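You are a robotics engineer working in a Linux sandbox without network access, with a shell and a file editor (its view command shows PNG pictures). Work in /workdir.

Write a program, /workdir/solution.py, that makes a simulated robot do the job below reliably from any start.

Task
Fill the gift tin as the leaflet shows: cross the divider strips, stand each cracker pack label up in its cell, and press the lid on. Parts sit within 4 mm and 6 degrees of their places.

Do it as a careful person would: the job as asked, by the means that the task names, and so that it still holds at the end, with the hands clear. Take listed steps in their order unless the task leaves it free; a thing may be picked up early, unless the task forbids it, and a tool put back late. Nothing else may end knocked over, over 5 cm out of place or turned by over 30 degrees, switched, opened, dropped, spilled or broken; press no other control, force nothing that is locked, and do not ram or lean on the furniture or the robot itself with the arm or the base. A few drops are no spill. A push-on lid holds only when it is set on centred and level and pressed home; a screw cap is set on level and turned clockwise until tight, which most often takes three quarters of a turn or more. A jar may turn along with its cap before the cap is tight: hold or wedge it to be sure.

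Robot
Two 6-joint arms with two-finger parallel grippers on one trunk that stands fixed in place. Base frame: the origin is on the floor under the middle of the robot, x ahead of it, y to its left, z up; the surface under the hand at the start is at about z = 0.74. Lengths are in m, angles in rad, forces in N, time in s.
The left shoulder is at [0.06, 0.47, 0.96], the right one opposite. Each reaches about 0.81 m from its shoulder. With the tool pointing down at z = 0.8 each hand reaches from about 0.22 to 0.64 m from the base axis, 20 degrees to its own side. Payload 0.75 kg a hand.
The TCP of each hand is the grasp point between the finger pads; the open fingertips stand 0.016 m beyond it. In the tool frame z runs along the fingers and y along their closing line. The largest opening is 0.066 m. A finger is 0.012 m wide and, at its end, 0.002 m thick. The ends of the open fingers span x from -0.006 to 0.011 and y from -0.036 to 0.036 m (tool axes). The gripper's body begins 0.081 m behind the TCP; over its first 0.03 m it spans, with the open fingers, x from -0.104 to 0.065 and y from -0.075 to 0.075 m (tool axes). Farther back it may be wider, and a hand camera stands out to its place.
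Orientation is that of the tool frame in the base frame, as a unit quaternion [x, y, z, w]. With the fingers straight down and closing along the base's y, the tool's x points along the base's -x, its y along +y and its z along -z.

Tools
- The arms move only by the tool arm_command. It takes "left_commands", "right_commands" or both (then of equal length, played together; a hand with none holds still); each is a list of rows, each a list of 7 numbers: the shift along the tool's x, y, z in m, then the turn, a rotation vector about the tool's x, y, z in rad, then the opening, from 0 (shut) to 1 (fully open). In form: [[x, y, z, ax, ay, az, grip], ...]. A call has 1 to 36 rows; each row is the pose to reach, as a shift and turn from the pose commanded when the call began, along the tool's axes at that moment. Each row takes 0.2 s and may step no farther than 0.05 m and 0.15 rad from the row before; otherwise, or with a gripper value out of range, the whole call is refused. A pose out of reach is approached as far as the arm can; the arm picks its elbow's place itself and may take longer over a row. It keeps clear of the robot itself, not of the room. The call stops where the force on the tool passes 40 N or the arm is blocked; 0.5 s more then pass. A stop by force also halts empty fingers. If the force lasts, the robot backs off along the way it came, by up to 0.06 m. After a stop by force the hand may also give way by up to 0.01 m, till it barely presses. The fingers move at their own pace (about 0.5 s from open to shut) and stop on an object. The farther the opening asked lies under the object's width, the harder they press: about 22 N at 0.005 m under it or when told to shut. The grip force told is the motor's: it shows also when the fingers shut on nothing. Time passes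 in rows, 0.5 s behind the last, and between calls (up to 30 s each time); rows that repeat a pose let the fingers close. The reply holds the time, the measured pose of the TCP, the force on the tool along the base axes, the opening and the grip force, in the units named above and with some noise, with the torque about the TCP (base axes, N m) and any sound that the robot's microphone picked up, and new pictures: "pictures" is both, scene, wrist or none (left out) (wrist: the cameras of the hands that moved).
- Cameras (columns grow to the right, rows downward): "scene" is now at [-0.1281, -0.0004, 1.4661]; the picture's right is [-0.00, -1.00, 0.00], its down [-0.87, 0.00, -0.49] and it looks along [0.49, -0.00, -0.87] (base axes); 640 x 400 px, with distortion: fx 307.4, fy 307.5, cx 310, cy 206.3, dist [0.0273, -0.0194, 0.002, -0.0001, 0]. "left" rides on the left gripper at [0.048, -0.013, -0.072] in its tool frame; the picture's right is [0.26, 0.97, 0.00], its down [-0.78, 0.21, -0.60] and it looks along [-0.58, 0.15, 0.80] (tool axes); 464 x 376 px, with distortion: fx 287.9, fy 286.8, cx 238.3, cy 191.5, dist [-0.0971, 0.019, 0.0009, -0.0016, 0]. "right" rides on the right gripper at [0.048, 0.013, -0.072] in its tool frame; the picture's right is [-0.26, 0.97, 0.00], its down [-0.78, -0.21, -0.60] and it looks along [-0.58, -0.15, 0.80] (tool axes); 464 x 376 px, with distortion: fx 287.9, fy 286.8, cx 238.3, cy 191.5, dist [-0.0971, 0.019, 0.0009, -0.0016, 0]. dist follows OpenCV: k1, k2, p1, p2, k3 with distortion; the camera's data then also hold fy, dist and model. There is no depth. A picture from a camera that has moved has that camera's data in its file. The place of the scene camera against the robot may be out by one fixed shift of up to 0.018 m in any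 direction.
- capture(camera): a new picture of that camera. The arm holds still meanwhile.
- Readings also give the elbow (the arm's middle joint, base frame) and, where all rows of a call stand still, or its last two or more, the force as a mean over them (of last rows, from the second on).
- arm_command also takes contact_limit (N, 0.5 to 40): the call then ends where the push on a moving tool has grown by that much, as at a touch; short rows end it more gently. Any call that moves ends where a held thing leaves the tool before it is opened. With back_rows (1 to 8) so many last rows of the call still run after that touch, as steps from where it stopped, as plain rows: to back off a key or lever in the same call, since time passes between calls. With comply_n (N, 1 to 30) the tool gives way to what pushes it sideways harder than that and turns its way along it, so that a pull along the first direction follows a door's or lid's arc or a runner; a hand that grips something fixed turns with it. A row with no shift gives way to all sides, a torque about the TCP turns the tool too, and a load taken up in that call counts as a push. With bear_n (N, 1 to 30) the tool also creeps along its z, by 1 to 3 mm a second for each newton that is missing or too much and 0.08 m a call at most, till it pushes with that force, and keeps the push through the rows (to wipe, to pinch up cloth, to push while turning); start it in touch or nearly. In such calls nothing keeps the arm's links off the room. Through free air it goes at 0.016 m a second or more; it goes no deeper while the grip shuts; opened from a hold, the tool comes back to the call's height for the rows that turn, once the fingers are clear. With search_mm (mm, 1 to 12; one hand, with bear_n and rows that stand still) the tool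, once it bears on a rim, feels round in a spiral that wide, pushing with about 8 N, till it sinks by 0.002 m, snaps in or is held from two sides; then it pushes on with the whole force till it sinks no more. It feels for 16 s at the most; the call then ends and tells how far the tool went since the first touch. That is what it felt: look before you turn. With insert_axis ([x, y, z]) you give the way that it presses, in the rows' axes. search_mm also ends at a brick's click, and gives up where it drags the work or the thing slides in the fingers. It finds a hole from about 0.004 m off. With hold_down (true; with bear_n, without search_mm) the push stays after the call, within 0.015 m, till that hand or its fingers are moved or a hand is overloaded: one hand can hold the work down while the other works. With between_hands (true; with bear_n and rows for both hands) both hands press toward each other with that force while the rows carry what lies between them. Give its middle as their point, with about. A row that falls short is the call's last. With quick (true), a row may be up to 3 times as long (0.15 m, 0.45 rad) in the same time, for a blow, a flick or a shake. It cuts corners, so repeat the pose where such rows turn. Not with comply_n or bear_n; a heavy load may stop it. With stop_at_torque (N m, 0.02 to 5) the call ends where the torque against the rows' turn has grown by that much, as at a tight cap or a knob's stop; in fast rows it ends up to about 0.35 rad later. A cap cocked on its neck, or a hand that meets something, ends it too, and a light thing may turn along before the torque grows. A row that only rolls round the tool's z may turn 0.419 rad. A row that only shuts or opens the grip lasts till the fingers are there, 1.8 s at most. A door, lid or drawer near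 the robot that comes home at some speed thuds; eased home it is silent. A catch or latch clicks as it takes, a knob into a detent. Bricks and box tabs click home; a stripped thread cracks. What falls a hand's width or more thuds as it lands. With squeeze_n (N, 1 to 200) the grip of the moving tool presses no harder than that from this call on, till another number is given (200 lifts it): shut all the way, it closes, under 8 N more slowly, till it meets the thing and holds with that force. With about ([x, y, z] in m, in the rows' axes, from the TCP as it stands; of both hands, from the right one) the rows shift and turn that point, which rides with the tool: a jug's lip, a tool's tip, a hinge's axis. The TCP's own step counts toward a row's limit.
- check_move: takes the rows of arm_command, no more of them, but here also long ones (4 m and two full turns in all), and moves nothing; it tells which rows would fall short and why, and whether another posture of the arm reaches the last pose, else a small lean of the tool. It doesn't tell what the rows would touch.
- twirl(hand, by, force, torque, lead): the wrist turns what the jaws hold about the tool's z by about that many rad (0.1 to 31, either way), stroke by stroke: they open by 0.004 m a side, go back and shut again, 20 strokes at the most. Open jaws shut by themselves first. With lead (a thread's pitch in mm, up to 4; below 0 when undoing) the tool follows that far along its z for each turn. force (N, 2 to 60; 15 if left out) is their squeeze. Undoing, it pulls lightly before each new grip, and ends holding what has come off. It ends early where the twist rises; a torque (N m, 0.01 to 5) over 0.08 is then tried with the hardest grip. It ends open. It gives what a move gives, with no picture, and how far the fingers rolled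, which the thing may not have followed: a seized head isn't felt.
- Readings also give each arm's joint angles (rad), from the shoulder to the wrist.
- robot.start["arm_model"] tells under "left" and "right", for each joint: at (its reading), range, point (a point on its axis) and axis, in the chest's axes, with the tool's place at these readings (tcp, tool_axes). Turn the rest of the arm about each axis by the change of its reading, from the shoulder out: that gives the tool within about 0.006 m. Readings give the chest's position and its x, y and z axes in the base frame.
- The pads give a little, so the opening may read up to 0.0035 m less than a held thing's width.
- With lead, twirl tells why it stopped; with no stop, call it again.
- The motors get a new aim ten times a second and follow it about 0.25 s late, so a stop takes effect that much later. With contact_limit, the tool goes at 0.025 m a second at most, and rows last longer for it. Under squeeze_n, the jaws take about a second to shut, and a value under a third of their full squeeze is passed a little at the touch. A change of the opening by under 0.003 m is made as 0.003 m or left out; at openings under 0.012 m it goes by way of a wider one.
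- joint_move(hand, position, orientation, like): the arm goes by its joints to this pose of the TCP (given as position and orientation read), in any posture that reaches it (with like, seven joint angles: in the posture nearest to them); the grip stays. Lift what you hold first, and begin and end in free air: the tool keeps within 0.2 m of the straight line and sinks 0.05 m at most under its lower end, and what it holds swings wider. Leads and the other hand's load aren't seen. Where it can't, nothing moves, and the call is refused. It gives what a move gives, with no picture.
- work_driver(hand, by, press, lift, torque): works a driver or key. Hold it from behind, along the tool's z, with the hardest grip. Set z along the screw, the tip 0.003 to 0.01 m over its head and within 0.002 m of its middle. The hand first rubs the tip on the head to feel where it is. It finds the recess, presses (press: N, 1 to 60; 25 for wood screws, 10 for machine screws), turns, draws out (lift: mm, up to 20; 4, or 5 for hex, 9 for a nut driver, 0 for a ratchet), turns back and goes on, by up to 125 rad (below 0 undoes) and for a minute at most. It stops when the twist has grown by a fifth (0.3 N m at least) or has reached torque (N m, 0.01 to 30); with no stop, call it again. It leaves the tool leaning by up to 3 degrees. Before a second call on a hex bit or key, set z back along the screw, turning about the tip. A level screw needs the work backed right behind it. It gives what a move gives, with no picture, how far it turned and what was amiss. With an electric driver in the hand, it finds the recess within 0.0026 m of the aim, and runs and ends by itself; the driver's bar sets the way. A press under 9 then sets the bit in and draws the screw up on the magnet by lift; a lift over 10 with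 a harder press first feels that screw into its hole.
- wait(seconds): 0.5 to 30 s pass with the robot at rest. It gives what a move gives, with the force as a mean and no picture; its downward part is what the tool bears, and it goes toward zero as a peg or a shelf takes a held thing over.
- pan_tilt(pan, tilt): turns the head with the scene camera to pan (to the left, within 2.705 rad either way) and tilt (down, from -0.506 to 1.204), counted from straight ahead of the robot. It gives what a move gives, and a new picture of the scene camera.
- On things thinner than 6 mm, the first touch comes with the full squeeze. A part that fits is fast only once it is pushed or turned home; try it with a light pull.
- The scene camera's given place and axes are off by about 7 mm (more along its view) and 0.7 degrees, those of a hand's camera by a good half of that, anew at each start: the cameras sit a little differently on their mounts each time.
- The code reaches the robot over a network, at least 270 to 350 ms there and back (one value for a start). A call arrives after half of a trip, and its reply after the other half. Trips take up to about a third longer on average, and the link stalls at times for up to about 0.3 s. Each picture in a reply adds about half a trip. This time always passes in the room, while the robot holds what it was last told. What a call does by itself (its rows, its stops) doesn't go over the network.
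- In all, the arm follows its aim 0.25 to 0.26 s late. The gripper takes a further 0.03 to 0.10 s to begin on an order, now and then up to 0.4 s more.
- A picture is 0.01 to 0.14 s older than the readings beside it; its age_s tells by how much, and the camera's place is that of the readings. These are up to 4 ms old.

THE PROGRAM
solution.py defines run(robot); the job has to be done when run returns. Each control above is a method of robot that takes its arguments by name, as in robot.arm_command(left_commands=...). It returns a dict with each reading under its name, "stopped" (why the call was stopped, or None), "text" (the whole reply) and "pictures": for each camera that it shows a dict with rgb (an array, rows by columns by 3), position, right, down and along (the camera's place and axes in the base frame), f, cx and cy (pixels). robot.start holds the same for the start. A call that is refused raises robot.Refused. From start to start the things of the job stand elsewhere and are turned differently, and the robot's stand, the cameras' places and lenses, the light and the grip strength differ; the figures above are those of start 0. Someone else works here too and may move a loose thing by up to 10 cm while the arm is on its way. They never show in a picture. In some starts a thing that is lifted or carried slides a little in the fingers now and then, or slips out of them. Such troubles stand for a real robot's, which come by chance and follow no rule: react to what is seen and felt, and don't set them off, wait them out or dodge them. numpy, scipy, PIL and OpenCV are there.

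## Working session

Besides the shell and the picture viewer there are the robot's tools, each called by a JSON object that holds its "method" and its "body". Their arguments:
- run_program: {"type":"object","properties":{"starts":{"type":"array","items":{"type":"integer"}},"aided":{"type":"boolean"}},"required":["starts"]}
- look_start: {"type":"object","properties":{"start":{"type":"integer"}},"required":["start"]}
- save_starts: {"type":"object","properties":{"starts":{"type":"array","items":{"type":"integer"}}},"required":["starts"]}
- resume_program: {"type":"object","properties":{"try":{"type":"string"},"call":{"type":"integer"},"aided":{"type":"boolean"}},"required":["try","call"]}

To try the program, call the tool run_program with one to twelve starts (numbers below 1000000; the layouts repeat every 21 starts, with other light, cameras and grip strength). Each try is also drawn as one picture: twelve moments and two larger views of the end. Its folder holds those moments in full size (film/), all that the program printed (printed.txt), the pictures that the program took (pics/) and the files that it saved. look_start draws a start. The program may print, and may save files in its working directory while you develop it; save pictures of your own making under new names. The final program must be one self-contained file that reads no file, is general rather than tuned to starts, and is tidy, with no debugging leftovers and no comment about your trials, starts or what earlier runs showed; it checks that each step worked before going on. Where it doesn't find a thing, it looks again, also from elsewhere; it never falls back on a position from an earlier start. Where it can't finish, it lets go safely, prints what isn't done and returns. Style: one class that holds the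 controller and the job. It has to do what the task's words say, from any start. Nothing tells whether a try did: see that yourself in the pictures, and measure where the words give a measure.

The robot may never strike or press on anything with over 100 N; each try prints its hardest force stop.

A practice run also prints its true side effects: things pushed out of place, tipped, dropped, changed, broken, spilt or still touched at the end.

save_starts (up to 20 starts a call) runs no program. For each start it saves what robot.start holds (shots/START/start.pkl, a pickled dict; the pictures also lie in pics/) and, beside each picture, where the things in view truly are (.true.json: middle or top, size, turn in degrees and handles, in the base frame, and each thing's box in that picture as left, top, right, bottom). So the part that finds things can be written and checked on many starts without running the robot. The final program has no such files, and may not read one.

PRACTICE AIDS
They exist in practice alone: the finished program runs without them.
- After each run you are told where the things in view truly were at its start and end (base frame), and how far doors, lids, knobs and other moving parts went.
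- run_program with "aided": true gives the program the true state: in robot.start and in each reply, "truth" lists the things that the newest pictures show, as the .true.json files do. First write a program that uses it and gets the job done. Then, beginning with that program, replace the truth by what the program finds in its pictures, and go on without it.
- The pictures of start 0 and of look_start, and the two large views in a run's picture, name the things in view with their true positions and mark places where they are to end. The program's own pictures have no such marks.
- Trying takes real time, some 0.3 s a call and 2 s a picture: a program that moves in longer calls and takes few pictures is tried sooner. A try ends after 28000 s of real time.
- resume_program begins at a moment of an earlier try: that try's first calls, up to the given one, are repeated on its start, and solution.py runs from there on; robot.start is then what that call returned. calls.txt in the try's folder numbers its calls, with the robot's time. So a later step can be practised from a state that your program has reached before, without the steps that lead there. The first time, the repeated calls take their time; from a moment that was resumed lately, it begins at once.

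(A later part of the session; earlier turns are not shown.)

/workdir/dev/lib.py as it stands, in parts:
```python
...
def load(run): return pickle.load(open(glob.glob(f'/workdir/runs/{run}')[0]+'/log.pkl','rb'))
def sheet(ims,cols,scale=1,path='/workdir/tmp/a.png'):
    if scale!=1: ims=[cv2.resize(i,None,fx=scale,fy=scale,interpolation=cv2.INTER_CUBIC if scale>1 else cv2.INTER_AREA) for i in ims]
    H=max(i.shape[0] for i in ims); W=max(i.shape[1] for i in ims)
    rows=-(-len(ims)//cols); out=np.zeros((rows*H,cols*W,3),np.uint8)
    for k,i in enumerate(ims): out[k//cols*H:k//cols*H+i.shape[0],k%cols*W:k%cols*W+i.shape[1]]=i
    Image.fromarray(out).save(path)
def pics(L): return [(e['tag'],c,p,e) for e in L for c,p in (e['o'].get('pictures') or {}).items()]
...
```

```bash
cd /workdir && cat src/g_work.py src/z_run.py dev/spy.py dev/e15.py dev/e12.py dev/lib.py dev/notes.py dev/v.py dev/refit.py; ls runs dev
```

```text
    # The job as a whole.

    def wake(self):
        """Takes both arms from where they start to their resting places and turns the head to the bench."""
        for hand in HANDS:
            self.view(hand, self.reading)
        for hand in HANDS:
            self.jump(hand, self.parking(hand))
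        self.reading = self.robot.pan_tilt(pan=0, tilt=1.0)

    def withdraw(self, hand):
        """Takes the hand straight up and out of the way, with its load if that is still in it."""
        if self.load[hand] and not self.grips(hand, self.load[hand].kind):
            self.load[hand] = None
        if not self.load[hand] and self.opening[hand] == 0:
            self.squeeze(hand, min(WIDEST, self.reading[hand + "_opening"] + 0.012))
        lack = 0.01 - self.altitude(self.tool(hand), self.body(hand))
        if lack > 0 and not self.load[hand] and self.tool(hand)[2, 2] > -0.55:
            self.glide(hand, self.tool(hand) @ shift(-0.025 * Z), 0.005, free=False)
        if lack > 0:
            inward = unit((SHOULDER[hand] - self.tool(hand)[:3, 3]) * [1, 1, 0])
            goals = (shift(lack * (Z + slope * inward)) @ self.tool(hand) for slope in (0, 0.3, -0.3, 0.8))
            goal = next((goal for goal in goals if self.solve(hand, goal, self.joints(hand)) is not None), None)
            if goal is not None:
                self.glide(hand, goal, 0.006, free=False)
        if not self.load[hand]:
            self.opening[hand] = WIDEST
        self.park(hand)

    def withdraw_both(self):
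        for hand in sorted(HANDS, key=lambda hand: -self.tool(hand)[2, 3]):
            self.withdraw(hand)

    def next_step(self):
        flavour = next((flavour for flavour in CELLS if self.open_cells(flavour)), None)
        if self.seated < 4:
            self.bring_tin(["strips", "packs", "lid"])
            self.set_strip()
        elif flavour:
            self.bring_tin(["packs", "lid"])
            self.set_pack(flavour)
        elif self.covered:
            self.press_lid()
        elif self.holder("lid"):
            self.lay_lid()
        else:
            self.bring_tin(["lid"])
            self.park("left")
            self.take_lid()

    def work(self):
        self.wake()
        for _ in range(MOST_SETBACKS):
            try:
                self.withdraw_both()
                self.look_over()
                while not self.closed:
                    self.next_step()
                break
            except (RuntimeError, self.robot.Refused) as setback:
                print(f"Looking again: {setback}.")
        self.withdraw_both()
        print("The tin is filled and closed." if self.closed else "Not done.")


def run(robot):
    GiftTinJob(robot).work()


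import pickle, traceback, sys, time
np.set_printoptions(linewidth=200,suppress=True,precision=1)
class Spy:
    def __init__(s,r):
        s.r=r; s.start=r.start; s.Refused=r.Refused; s.log=[dict(tag='start',o=r.start)]; s.job=None; s.truth={}; s.np=0; s.note(r.start); s.notes=[]
    def note(s,o):
        s.np+=len(o.get('pictures') or {})
        if o.get('truth'): s.truth=o['truth']
    def where(s):
        f=sys._getframe(2); names=[]
        while f:
            if isinstance(f.f_locals.get('self'),GiftTinJob) and f.f_code.co_name not in('send','follow','picture','views_of','<genexpr>','go_look','run','work','settle','wrapped'): names.append(f.f_code.co_name)
            f=f.f_back
        return '/'.join(names[::-1][-3:])
    def __getattr__(s,n):
        def f(**k):
            o=getattr(s.r,n)(**k); j=s.job; s.note(o); tag=s.where()
            e=dict(tag=tag,call=n,o={**s.log[-1]['o'],'pictures':None,**o},k={a:(v if not a.endswith('commands') else v[-1]) for a,v in k.items()},aim=dict(j.aim),state=j.state.copy())
            e['job']=pickle.dumps({a:v for a,v in j.__dict__.items() if a not in('robot','reading','scene','wake')})
            s.log.append(e)
            extra=[l[:160] for l in o['text'].split('\n') if 'sound' in l or 'heard' in l or 'reach' in l]
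            if o.get('stopped') or [x for x in extra if 'snap' not in x]: print('!!',len(s.log)-1+s.log[0].get('offset',0),tag,(o['stopped'] or '')[:110],extra[:2])
            return o
        return f
def watch(name):
    plain=getattr(GiftTinJob,name)
    def wrapped(self,view,what,*a,**k):
        before=self.load[what].pose.copy() if name=='see_load' else None
        fit=plain(self,view,what,*a,**k); spy=self.robot
        spy.notes.append((len(spy.log)-1,spy.log[-1]['tag'],name,view.camera,what,fit,None if before is None else untwist(inv(before)@self.load[what].pose)))
        return fit
    setattr(GiftTinJob,name,wrapped)
watch('see'); watch('see_load')
def run(robot):
    spy=Spy(robot); job=GiftTinJob(spy); spy.job=job
    try: experiment(job,spy)
    except Exception: print('\n'.join(l[:150] for l in traceback.format_exc().split('\n') if '^^' not in l and 'File' not in l)[-500:])
    finally:
        pickle.dump(spy.log,open('log.pkl','wb')); pickle.dump(spy.notes,open('notes.pkl','wb')); print('calls',len(spy.log),'pics',spy.np)
def truth(spy,name): return [t for t in spy.truth if name in t['name']]

def restore(job,run,call):
    L=pickle.load(open(f'/workdir/runs/{run}/log.pkl','rb')); off=L[0].get('offset',0); call-=off
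    e=next(e for e in L[call::-1] if 'job' in e); job.__dict__.update(pickle.loads(e['job'])); job.aim=dict(L[call]['aim']); job.state=L[call]['state'].copy()
    job.reading={**L[call]['o'],**job.reading}; job.robot.log[0]['offset']=call+off; job.robot.log[0]['o']=job.reading
    e=next((e for e in L[call::-1] if 'scene' in (e['o'].get('pictures') or {})),None)
    if e: job.scene=job.view('scene',e['o'])
plain_require=require
def require(c,m):
    if not c: print('@',len(SPY[0].log)-1+SPY[0].log[0].get('offset',0),SPY[0].where(),end=': ')
    plain_require(c,m)
SPY=[]
def report(spy):
    L=spy.log; k=[i for i,e in enumerate(L) if 'take_lid' in e['tag']]
    seen={}
    for e in L[:k[0] if k else None]:
        tr=(e['o'].get('truth') or []) if e['o'].get('pictures') else []
        T=[t for t in tr if 'gift' in t['name']]
        if not T: continue
        T=upright(T[0]['centre'],wrap(np.radians(T[0]['yaw']),np.pi/2))
        for t in tr:
            p=carry(inv(T),t['centre'])
            if 'pack' in t['name'] and np.abs(p[:2]).max()<.09:
                c=np.rint(p[:2]/CELL); seen[tuple(c)]=(norm(p[:2]-c*CELL)*1000,p[2]*1000,t['tilt'])
    if seen: print('packs',len(seen),'worst',np.max(list(seen.values()),0))
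def experiment(job,spy):
    SPY.append(spy)
    if 'RUN' in globals(): restore(job,RUN,CALL); job.wake=lambda:None
    job.work(); report(spy)
def experiment(job,spy):
    restore(job,RUN,CALL)
    if not job.load['left']: job.park('left')
    while not job.closed: job.next_step()
    for h in HANDS: job.park(h)
import sys,pickle,glob,numpy as np,cv2
from PIL import Image
exec(compile(''.join(open(f).read() for f in sorted(glob.glob('/workdir/src/[a-y]*.py'))),'/workdir/solution.py','exec'))
np.set_printoptions(linewidth=200,suppress=True,precision=2)
def load(run): return pickle.load(open(glob.glob(f'/workdir/runs/{run}')[0]+'/log.pkl','rb'))
def sheet(ims,cols,scale=1,path='/workdir/tmp/a.png'):
    if scale!=1: ims=[cv2.resize(i,None,fx=scale,fy=scale,interpolation=cv2.INTER_CUBIC if scale>1 else cv2.INTER_AREA) for i in ims]
    H=max(i.shape[0] for i in ims); W=max(i.shape[1] for i in ims)
    rows=-(-len(ims)//cols); out=np.zeros((rows*H,cols*W,3),np.uint8)
    for k,i in enumerate(ims): out[k//cols*H:k//cols*H+i.shape[0],k%cols*W:k%cols*W+i.shape[1]]=i
    Image.fromarray(out).save(path)
def pics(L): return [(e['tag'],c,p,e) for e in L for c,p in (e['o'].get('pictures') or {}).items()]
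def draw(v,T,P,im=None,col=(255,0,0),sc=1,r=12):
    if im is None: im=cv2.resize(v.rgb.astype(np.uint8),None,fx=sc,fy=sc,interpolation=cv2.INTER_CUBIC)
    Q=carry(T,P); uv=project(v,Q)
    for (u,w),q in zip(uv,Q):
        if q[2]>0.005 and abs(u)<2000 and abs(w)<2000: cv2.circle(im,(int(((u+.5)*sc-.5)*16),int(((w+.5)*sc-.5)*16)),r,col,-1,cv2.LINE_AA,4)
    return im
def drawfit(v,f,sc=1,txt='',im=None):
    if f is None: return cv2.resize(v.rgb.astype(np.uint8),None,fx=sc,fy=sc)
    im=draw(v,f.pose,f.edges[f.hits,:3],im,(0,255,0),sc); draw(v,f.pose,f.edges[~f.hits,:3],im,(255,0,0),sc); cv2.putText(im,txt,(3,12),0,.45,(255,0,0),1); return im
def readpose(o,h): return frame(Rotation.from_quat(o[h+'_orientation']).as_matrix(),o[h+'_position'])
def readq(o,h): return np.delete(o[h+'_joint angles'],2)
def calib(v,h,w):
    N=camera_mount(h); A=adjoint(N); S=A@np.diag(np.array([.004]*3+[.005]*3)**2)@A.T
    return fit_model(v,inv(N),lambda eye:finger_edges(w),S)

def rect(v,T,o,ex,ey,xs,ys,res=.2,grid=10,gain=1.1):
    x=np.arange(*xs,res); y=np.arange(*ys,res)[::-1]
    P=(np.array(o)+x[None,:,None]*np.array(ex)+y[:,None,None]*np.array(ey))/1000
    uv=project(v,carry(T,P)).astype(np.float32)
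    im=np.clip(cv2.remap(v.rgb,uv[...,0],uv[...,1],cv2.INTER_CUBIC)*gain,0,255).astype(np.uint8)
    for g in range(int(np.ceil(xs[0]/grid))*grid,int(xs[1]),grid):
        u=int(round((g-xs[0])/res)); im[::6,u]=(255,0,0); cv2.putText(im,str(g),(u+1,10),0,.35,(0,0,255))
    for g in range(int(np.ceil(ys[0]/grid))*grid,int(ys[1]),grid):
        u=len(y)-1-int(round((g-ys[0])/res)); im[u,::6]=(255,0,0); cv2.putText(im,str(g),(0,u-1),0,.35,(0,0,255))
    return im

import json
def truth_of(s):
    out=[]
    for k in (s,s+21,s-21):
      for c in ('scene','left','right'):
        try: T=json.load(open(f'/workdir/shots/{k}/pics/000_{c}.true.json'))['things']
        except FileNotFoundError: continue
        for t in T:
            if not any(u['name']==t['name'] and np.linalg.norm(np.subtract(u['centre'],t['centre']))<.01 for u in out): out.append(t)
    return out
def fake(s=0):
    return GiftTinJob(Record(start=pickle.load(open(f'/workdir/shots/{s}/start.pkl','rb'))))
def job_at(e):
    j=GiftTinJob(Record(start=e['o'])); j.__dict__.update(pickle.loads(e['job'])); return j

def staged(s):
    j=fake(s); tr=truth_of(s)
    for k,n,z in (('tin','gift',TABLE),('lid','tin lid',.803)):
        t=[t for t in tr if n in t['name']][0]; j.loosen(k,.01,.04,upright([*t['centre'][:2],z],wrap(np.radians(t['yaw']),np.pi/2)))
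    t=[t for t in tr if 'divider' in t['name']]; j.loosen('rack',.01,.04,upright([*np.mean([x['centre'] for x in t],0)[:2],TABLE],wrap(np.radians(t[0]['yaw']),np.pi)))
    j.block=j.place('lid'); j.packs=[Record(flavour=t['name'].split()[0],top=np.array([*t['centre'][:2],.794])) for t in tr if 'pack' in t['name']]
    j.bare_table=lambda spot: not(spot[0]>.35 and spot[1]>.36)
    return j
exec(open('/workdir/dev/lib.py').read())
N=pickle.load(open(glob.glob(f'/workdir/runs/{sys.argv[1]}')[0]+'/notes.pkl','rb')); lo,hi=(int(a) for a in (sys.argv[2:4] or (0,9999)))
for i,tag,name,cam,what,f,d in N:
    if lo<=i<=hi: print(i,tag.split('/')[-1],cam,what,'FAIL' if f is None else f'{f.share:.2f} n{len(f.hits)}','' if d is None else (d*1000).round(1))
exec(open('/workdir/dev/lib.py').read())
P=pics(load(sys.argv[1])); idx=eval(sys.argv[2]) if len(sys.argv)>2 else range(len(P))
ims=[]
for i in idx:
    t,c,p,e=P[i]; im=p['rgb'].copy(); cv2.putText(im,f'{i} {t}',(3,12),0,0.4,(255,0,0),1); ims.append(im)
sheet(ims,int(sys.argv[3]) if len(sys.argv)>3 else 3,float(sys.argv[4]) if len(sys.argv)>4 else 1); print(len(P))
# refit.py RUN "pic indices" [cols scale]: refits the tin in these pictures with the current code
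exec(open('/workdir/dev/lib.py').read())
P=pics(load(sys.argv[1])); ims=[]
for i in eval(sys.argv[2]):
    t,c,p,e=P[i]; j=job_at(e); v=j.view(c,e['o'])
    for h in HANDS:
        if j.load[h]: v=j.behind_load(v,h)
    b=j.place('tin'); f=j.see(v,'tin',j.tin_model(),0.)
    print(i,t,c,None if f is None else (round(f.share,2),len(f.hits),(untwist(inv(b)@j.place('tin'))*1000).round(1))); ims.append(drawfit(v,f,1,str(i)))
sheet(ims,int(sys.argv[3]) if len(sys.argv)>3 else 3,float(sys.argv[4]) if len(sys.argv)>4 else 1)
dev:
base.py
e1.py
e10.py
e11.py
e12.py
e13.py
e14.py
e15.py
e2.py
e3.py
e4.py
e5.py
e6.py
e7.py
e8.py
e9.py
lib.py
notes.py
refit.py
show.py
spy.py
v.py
vis.py

runs:
003_start2
004_start2
005_start2
006_start5
007_start1
007_start4
007_start6
008_start4
009_start4
010_start4
011_start13
011_start26
011_start5
012_start5
013_start5
014_start5
015_start5
016_start5
017_start5
018_start5
019_start5
020_start5
021_start5
022_start5
023_start5
024_start5
025_start5
026_start5
027_start5
028_start5
029_start0
029_start1
029_start2
029_start3
```

```bash
cd /workdir && for s in 0 1 2 3; do echo == $s; cat runs/029_start$s/printed.txt | cut -c1-200; python3 dev/notes.py 029_start$s | grep FAIL; done; cat > dev/pi.py <<'E'
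# pi.py RUN call...: picture indices near these calls
exec(open('/workdir/dev/lib.py').read())
L=load(sys.argv[1]); n=0; lo,hi=int(sys.argv[2]),int(sys.argv[3])
for i,e in enumerate(L):
    for c in (e['o'].get('pictures') or {}):
        if lo<=i<=hi: print('pic',n,'call',i,c,e['tag'])
        n+=1
E
```

```text
== 0
@ 117 next_step/set_strip: Looking again: the strip catches above its seat.
@ 152 next_step/set_strip/sight_along_strip: Looking again: the tin isn't where it was.
!! 310 set_pack/take_pack/glide stopped in row 8 (left hand): the held thing left the tool; the commanded pose is now the measured one []
@ 310 set_pack/take_pack/glide: Looking again: the left arm was stopped.
@ 351 next_step/set_pack/lower_pack: Looking again: the pack didn't go into its cell.
@ 362 set_pack/lower_pack/check_pack: Looking again: the pack in the hand can't be seen.
Not done.
packs 2 worst [ 8.9 88.   9. ]
calls 365 pics 66
83 sight_along_strip right right FAIL [-0.  0.  0.  0.  0.  0.]
91 sight_along_strip right right FAIL [-0.  0.  0.  0.  0.  0.]
98 sight_along_strip right right FAIL [-0.  0.  0.  0.  0.  0.]
105 sight_along_strip right right FAIL [-0.  0.  0.  0.  0.  0.]
111 sight_along_strip right right FAIL [-0.  0.  0.  0.  0.  0.]
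117 sight_along_strip right right FAIL [-0.  0.  0.  0.  0.  0.]
133 sight_along_strip right right FAIL [ 0.  0.  0. -0. -0.  0.]
143 sight_along_strip right right FAIL [ 0.  0.  0. -0. -0.  0.]
152 sight_along_strip right right FAIL [ 0.  0.  0. -0. -0.  0.]
152 sight_along_strip right tin FAIL 
172 sight_along_strip right right FAIL [ 0.  0.  0.  0.  0. -0.]
202 sight_along_strip right right FAIL [ 0.  0.  0. -0.  0.  0.]
231 sight_along_strip right right FAIL [ 0. -0.  0. -0. -0.  0.]
248 take_strip right rack FAIL 
264 sight_along_strip right right FAIL [ 0.  0.  0.  0.  0. -0.]
362 check_pack left left FAIL [ 0. -0.  0.  0. -0.  0.]
== 1
@ 75 next_step/set_strip: Looking again: the strip in the hand can't be seen.
@ 88 next_step/set_strip: Looking again: the strip in the hand can't be seen.
@ 101 next_step/set_strip: Looking again: the strip in the hand can't be seen.
@ 114 next_step/set_strip: Looking again: the strip in the hand can't be seen.
@ 127 next_step/set_strip: Looking again: the strip in the hand can't be seen.
Not done.
calls 131 pics 35
60 take_strip right rack FAIL 
75 watch_tin left right FAIL [-0.  0.  0.  0. -0. -0.]
88 watch_tin left right FAIL [-0.  0.  0.  0. -0. -0.]
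101 watch_tin left right FAIL [-0.  0.  0.  0. -0. -0.]
114 watch_tin left right FAIL [-0.  0.  0.  0. -0. -0.]
127 watch_tin left right FAIL [-0.  0.  0.  0. -0. -0.]
== 2
@ 109 next_step/set_strip: Looking again: the strip catches above its seat.
@ 330 next_step/set_pack/lower_pack: Looking again: the tin isn't where it was.
@ 341 next_step/set_pack/lower_pack: Looking again: the tin isn't where it was.
@ 352 next_step/set_pack/lower_pack: Looking again: the tin isn't where it was.
@ 363 next_step/set_pack/lower_pack: Looking again: the tin isn't where it was.
Not done.
packs 6 worst [ 1.9 77.   1. ]
calls 366 pics 72
75 sight_along_strip right right FAIL [ 0.  0.  0. -0. -0.  0.]
84 sight_along_strip right right FAIL [ 0.  0.  0. -0. -0.  0.]
90 sight_along_strip right right FAIL [ 0.  0.  0. -0. -0.  0.]
96 sight_along_strip right right FAIL [ 0.  0.  0. -0. -0.  0.]
102 sight_along_strip right right FAIL [ 0.  0.  0. -0. -0.  0.]
109 sight_along_strip right right FAIL [ 0.  0.  0. -0. -0.  0.]
125 sight_along_strip right right FAIL [ 0.  0.  0.  0.  0. -0.]
161 sight_along_strip right right FAIL [-0.  0.  0. -0.  0.  0.]
189 sight_along_strip right right FAIL [-0.  0.  0.  0.  0. -0.]
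205 take_strip right rack FAIL 
330 check_pack left tin FAIL 
341 check_pack left tin FAIL 
352 check_pack left tin FAIL 
363 check_pack left tin FAIL 
== 3
@ 291 next_step/set_pack/lower_pack: Looking again: the tin isn't where it was.
@ 302 next_step/set_pack/lower_pack: Looking again: the tin isn't where it was.
@ 313 next_step/set_pack/lower_pack: Looking again: the tin isn't where it was.
@ 324 next_step/set_pack/lower_pack: Looking again: the tin isn't where it was.
@ 335 next_step/set_pack/lower_pack: Looking again: the tin isn't where it was.
Not done.
packs 6 worst [ 2.1 78.   1. ]
calls 338 pics 67
32 sight_along_strip right right FAIL [ 0.  0.  0.  0.  0. -0.]
291 check_pack left tin FAIL 
302 check_pack left tin FAIL 
313 check_pack left tin FAIL 
324 check_pack left tin FAIL 
335 check_pack left tin FAIL 
```

```bash
cd /workdir && python3 dev/pi.py 029_start0 78 160; python3 dev/pi.py 029_start1 55 80;  python3 dev/pi.py 029_start2 70 130; python3 dev/pi.py 029_start2 300 332; python3 dev/pi.py 029_start3 270 292
```

```text
pic 18 call 80 left next_step/set_strip/watch_tin
pic 19 call 83 right next_step/set_strip/sight_along_strip
pic 20 call 91 right next_step/set_strip/sight_along_strip
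pic 21 call 98 right next_step/set_strip/sight_along_strip
pic 22 call 105 right next_step/set_strip/sight_along_strip
pic 23 call 111 right next_step/set_strip/sight_along_strip
pic 24 call 117 right next_step/set_strip/sight_along_strip
pic 25 call 121 scene look_over
pic 26 call 123 left look_over/study_tin
pic 27 call 126 left look_over/study_tin
pic 28 call 130 left next_step/set_strip/watch_tin
pic 29 call 133 right next_step/set_strip/sight_along_strip
pic 30 call 143 right next_step/set_strip/sight_along_strip
pic 31 call 152 right next_step/set_strip/sight_along_strip
pic 32 call 156 scene look_over
pic 33 call 158 left look_over/study_tin
pic 15 call 56 right next_step/set_strip/take_strip
pic 16 call 60 right next_step/set_strip/take_strip
pic 17 call 62 right next_step/set_strip/take_strip
pic 18 call 75 left next_step/set_strip/watch_tin
pic 19 call 79 scene look_over
pic 17 call 72 left next_step/set_strip/watch_tin
pic 18 call 75 right next_step/set_strip/sight_along_strip
pic 19 call 84 right next_step/set_strip/sight_along_strip
pic 20 call 90 right next_step/set_strip/sight_along_strip
pic 21 call 96 right next_step/set_strip/sight_along_strip
pic 22 call 102 right next_step/set_strip/sight_along_strip
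pic 23 call 109 right next_step/set_strip/sight_along_strip
pic 24 call 113 scene look_over
pic 25 call 115 left look_over/study_tin
pic 26 call 118 left look_over/study_tin
pic 27 call 122 left next_step/set_strip/watch_tin
pic 28 call 125 right next_step/set_strip/sight_along_strip
pic 54 call 303 left next_step/set_pack/lower_pack
pic 55 call 306 right next_step/set_pack/take_pack
pic 56 call 312 right set_pack/lower_pack/check_pack
pic 57 call 319 right next_step/set_pack/lower_pack
pic 58 call 323 left next_step/set_pack/take_pack
pic 59 call 330 left set_pack/lower_pack/check_pack
pic 47 call 273 left set_pack/lower_pack/check_pack
pic 48 call 280 left next_step/set_pack/lower_pack
pic 49 call 283 left next_step/set_pack/take_pack
pic 50 call 291 left set_pack/lower_pack/check_pack
```

```bash
cd /workdir && python3 - <<'E'
exec(open('/workdir/dev/lib.py').read())
ims=[]
for r,idx in (('029_start0',[18,19,31]),('029_start1',[16,17,18]),('029_start2',[18,59]),('029_start3',[50])):
    P=pics(load(r))
    for i in idx:
        t,c,p,e=P[i]; im=p['rgb'].copy(); cv2.putText(im,f'{r[4:]} {i} {t[-25:]}',(3,12),0,0.4,(255,0,0),1); ims.append(im)
sheet(ims,3)
E
```

```text
(no output)
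```

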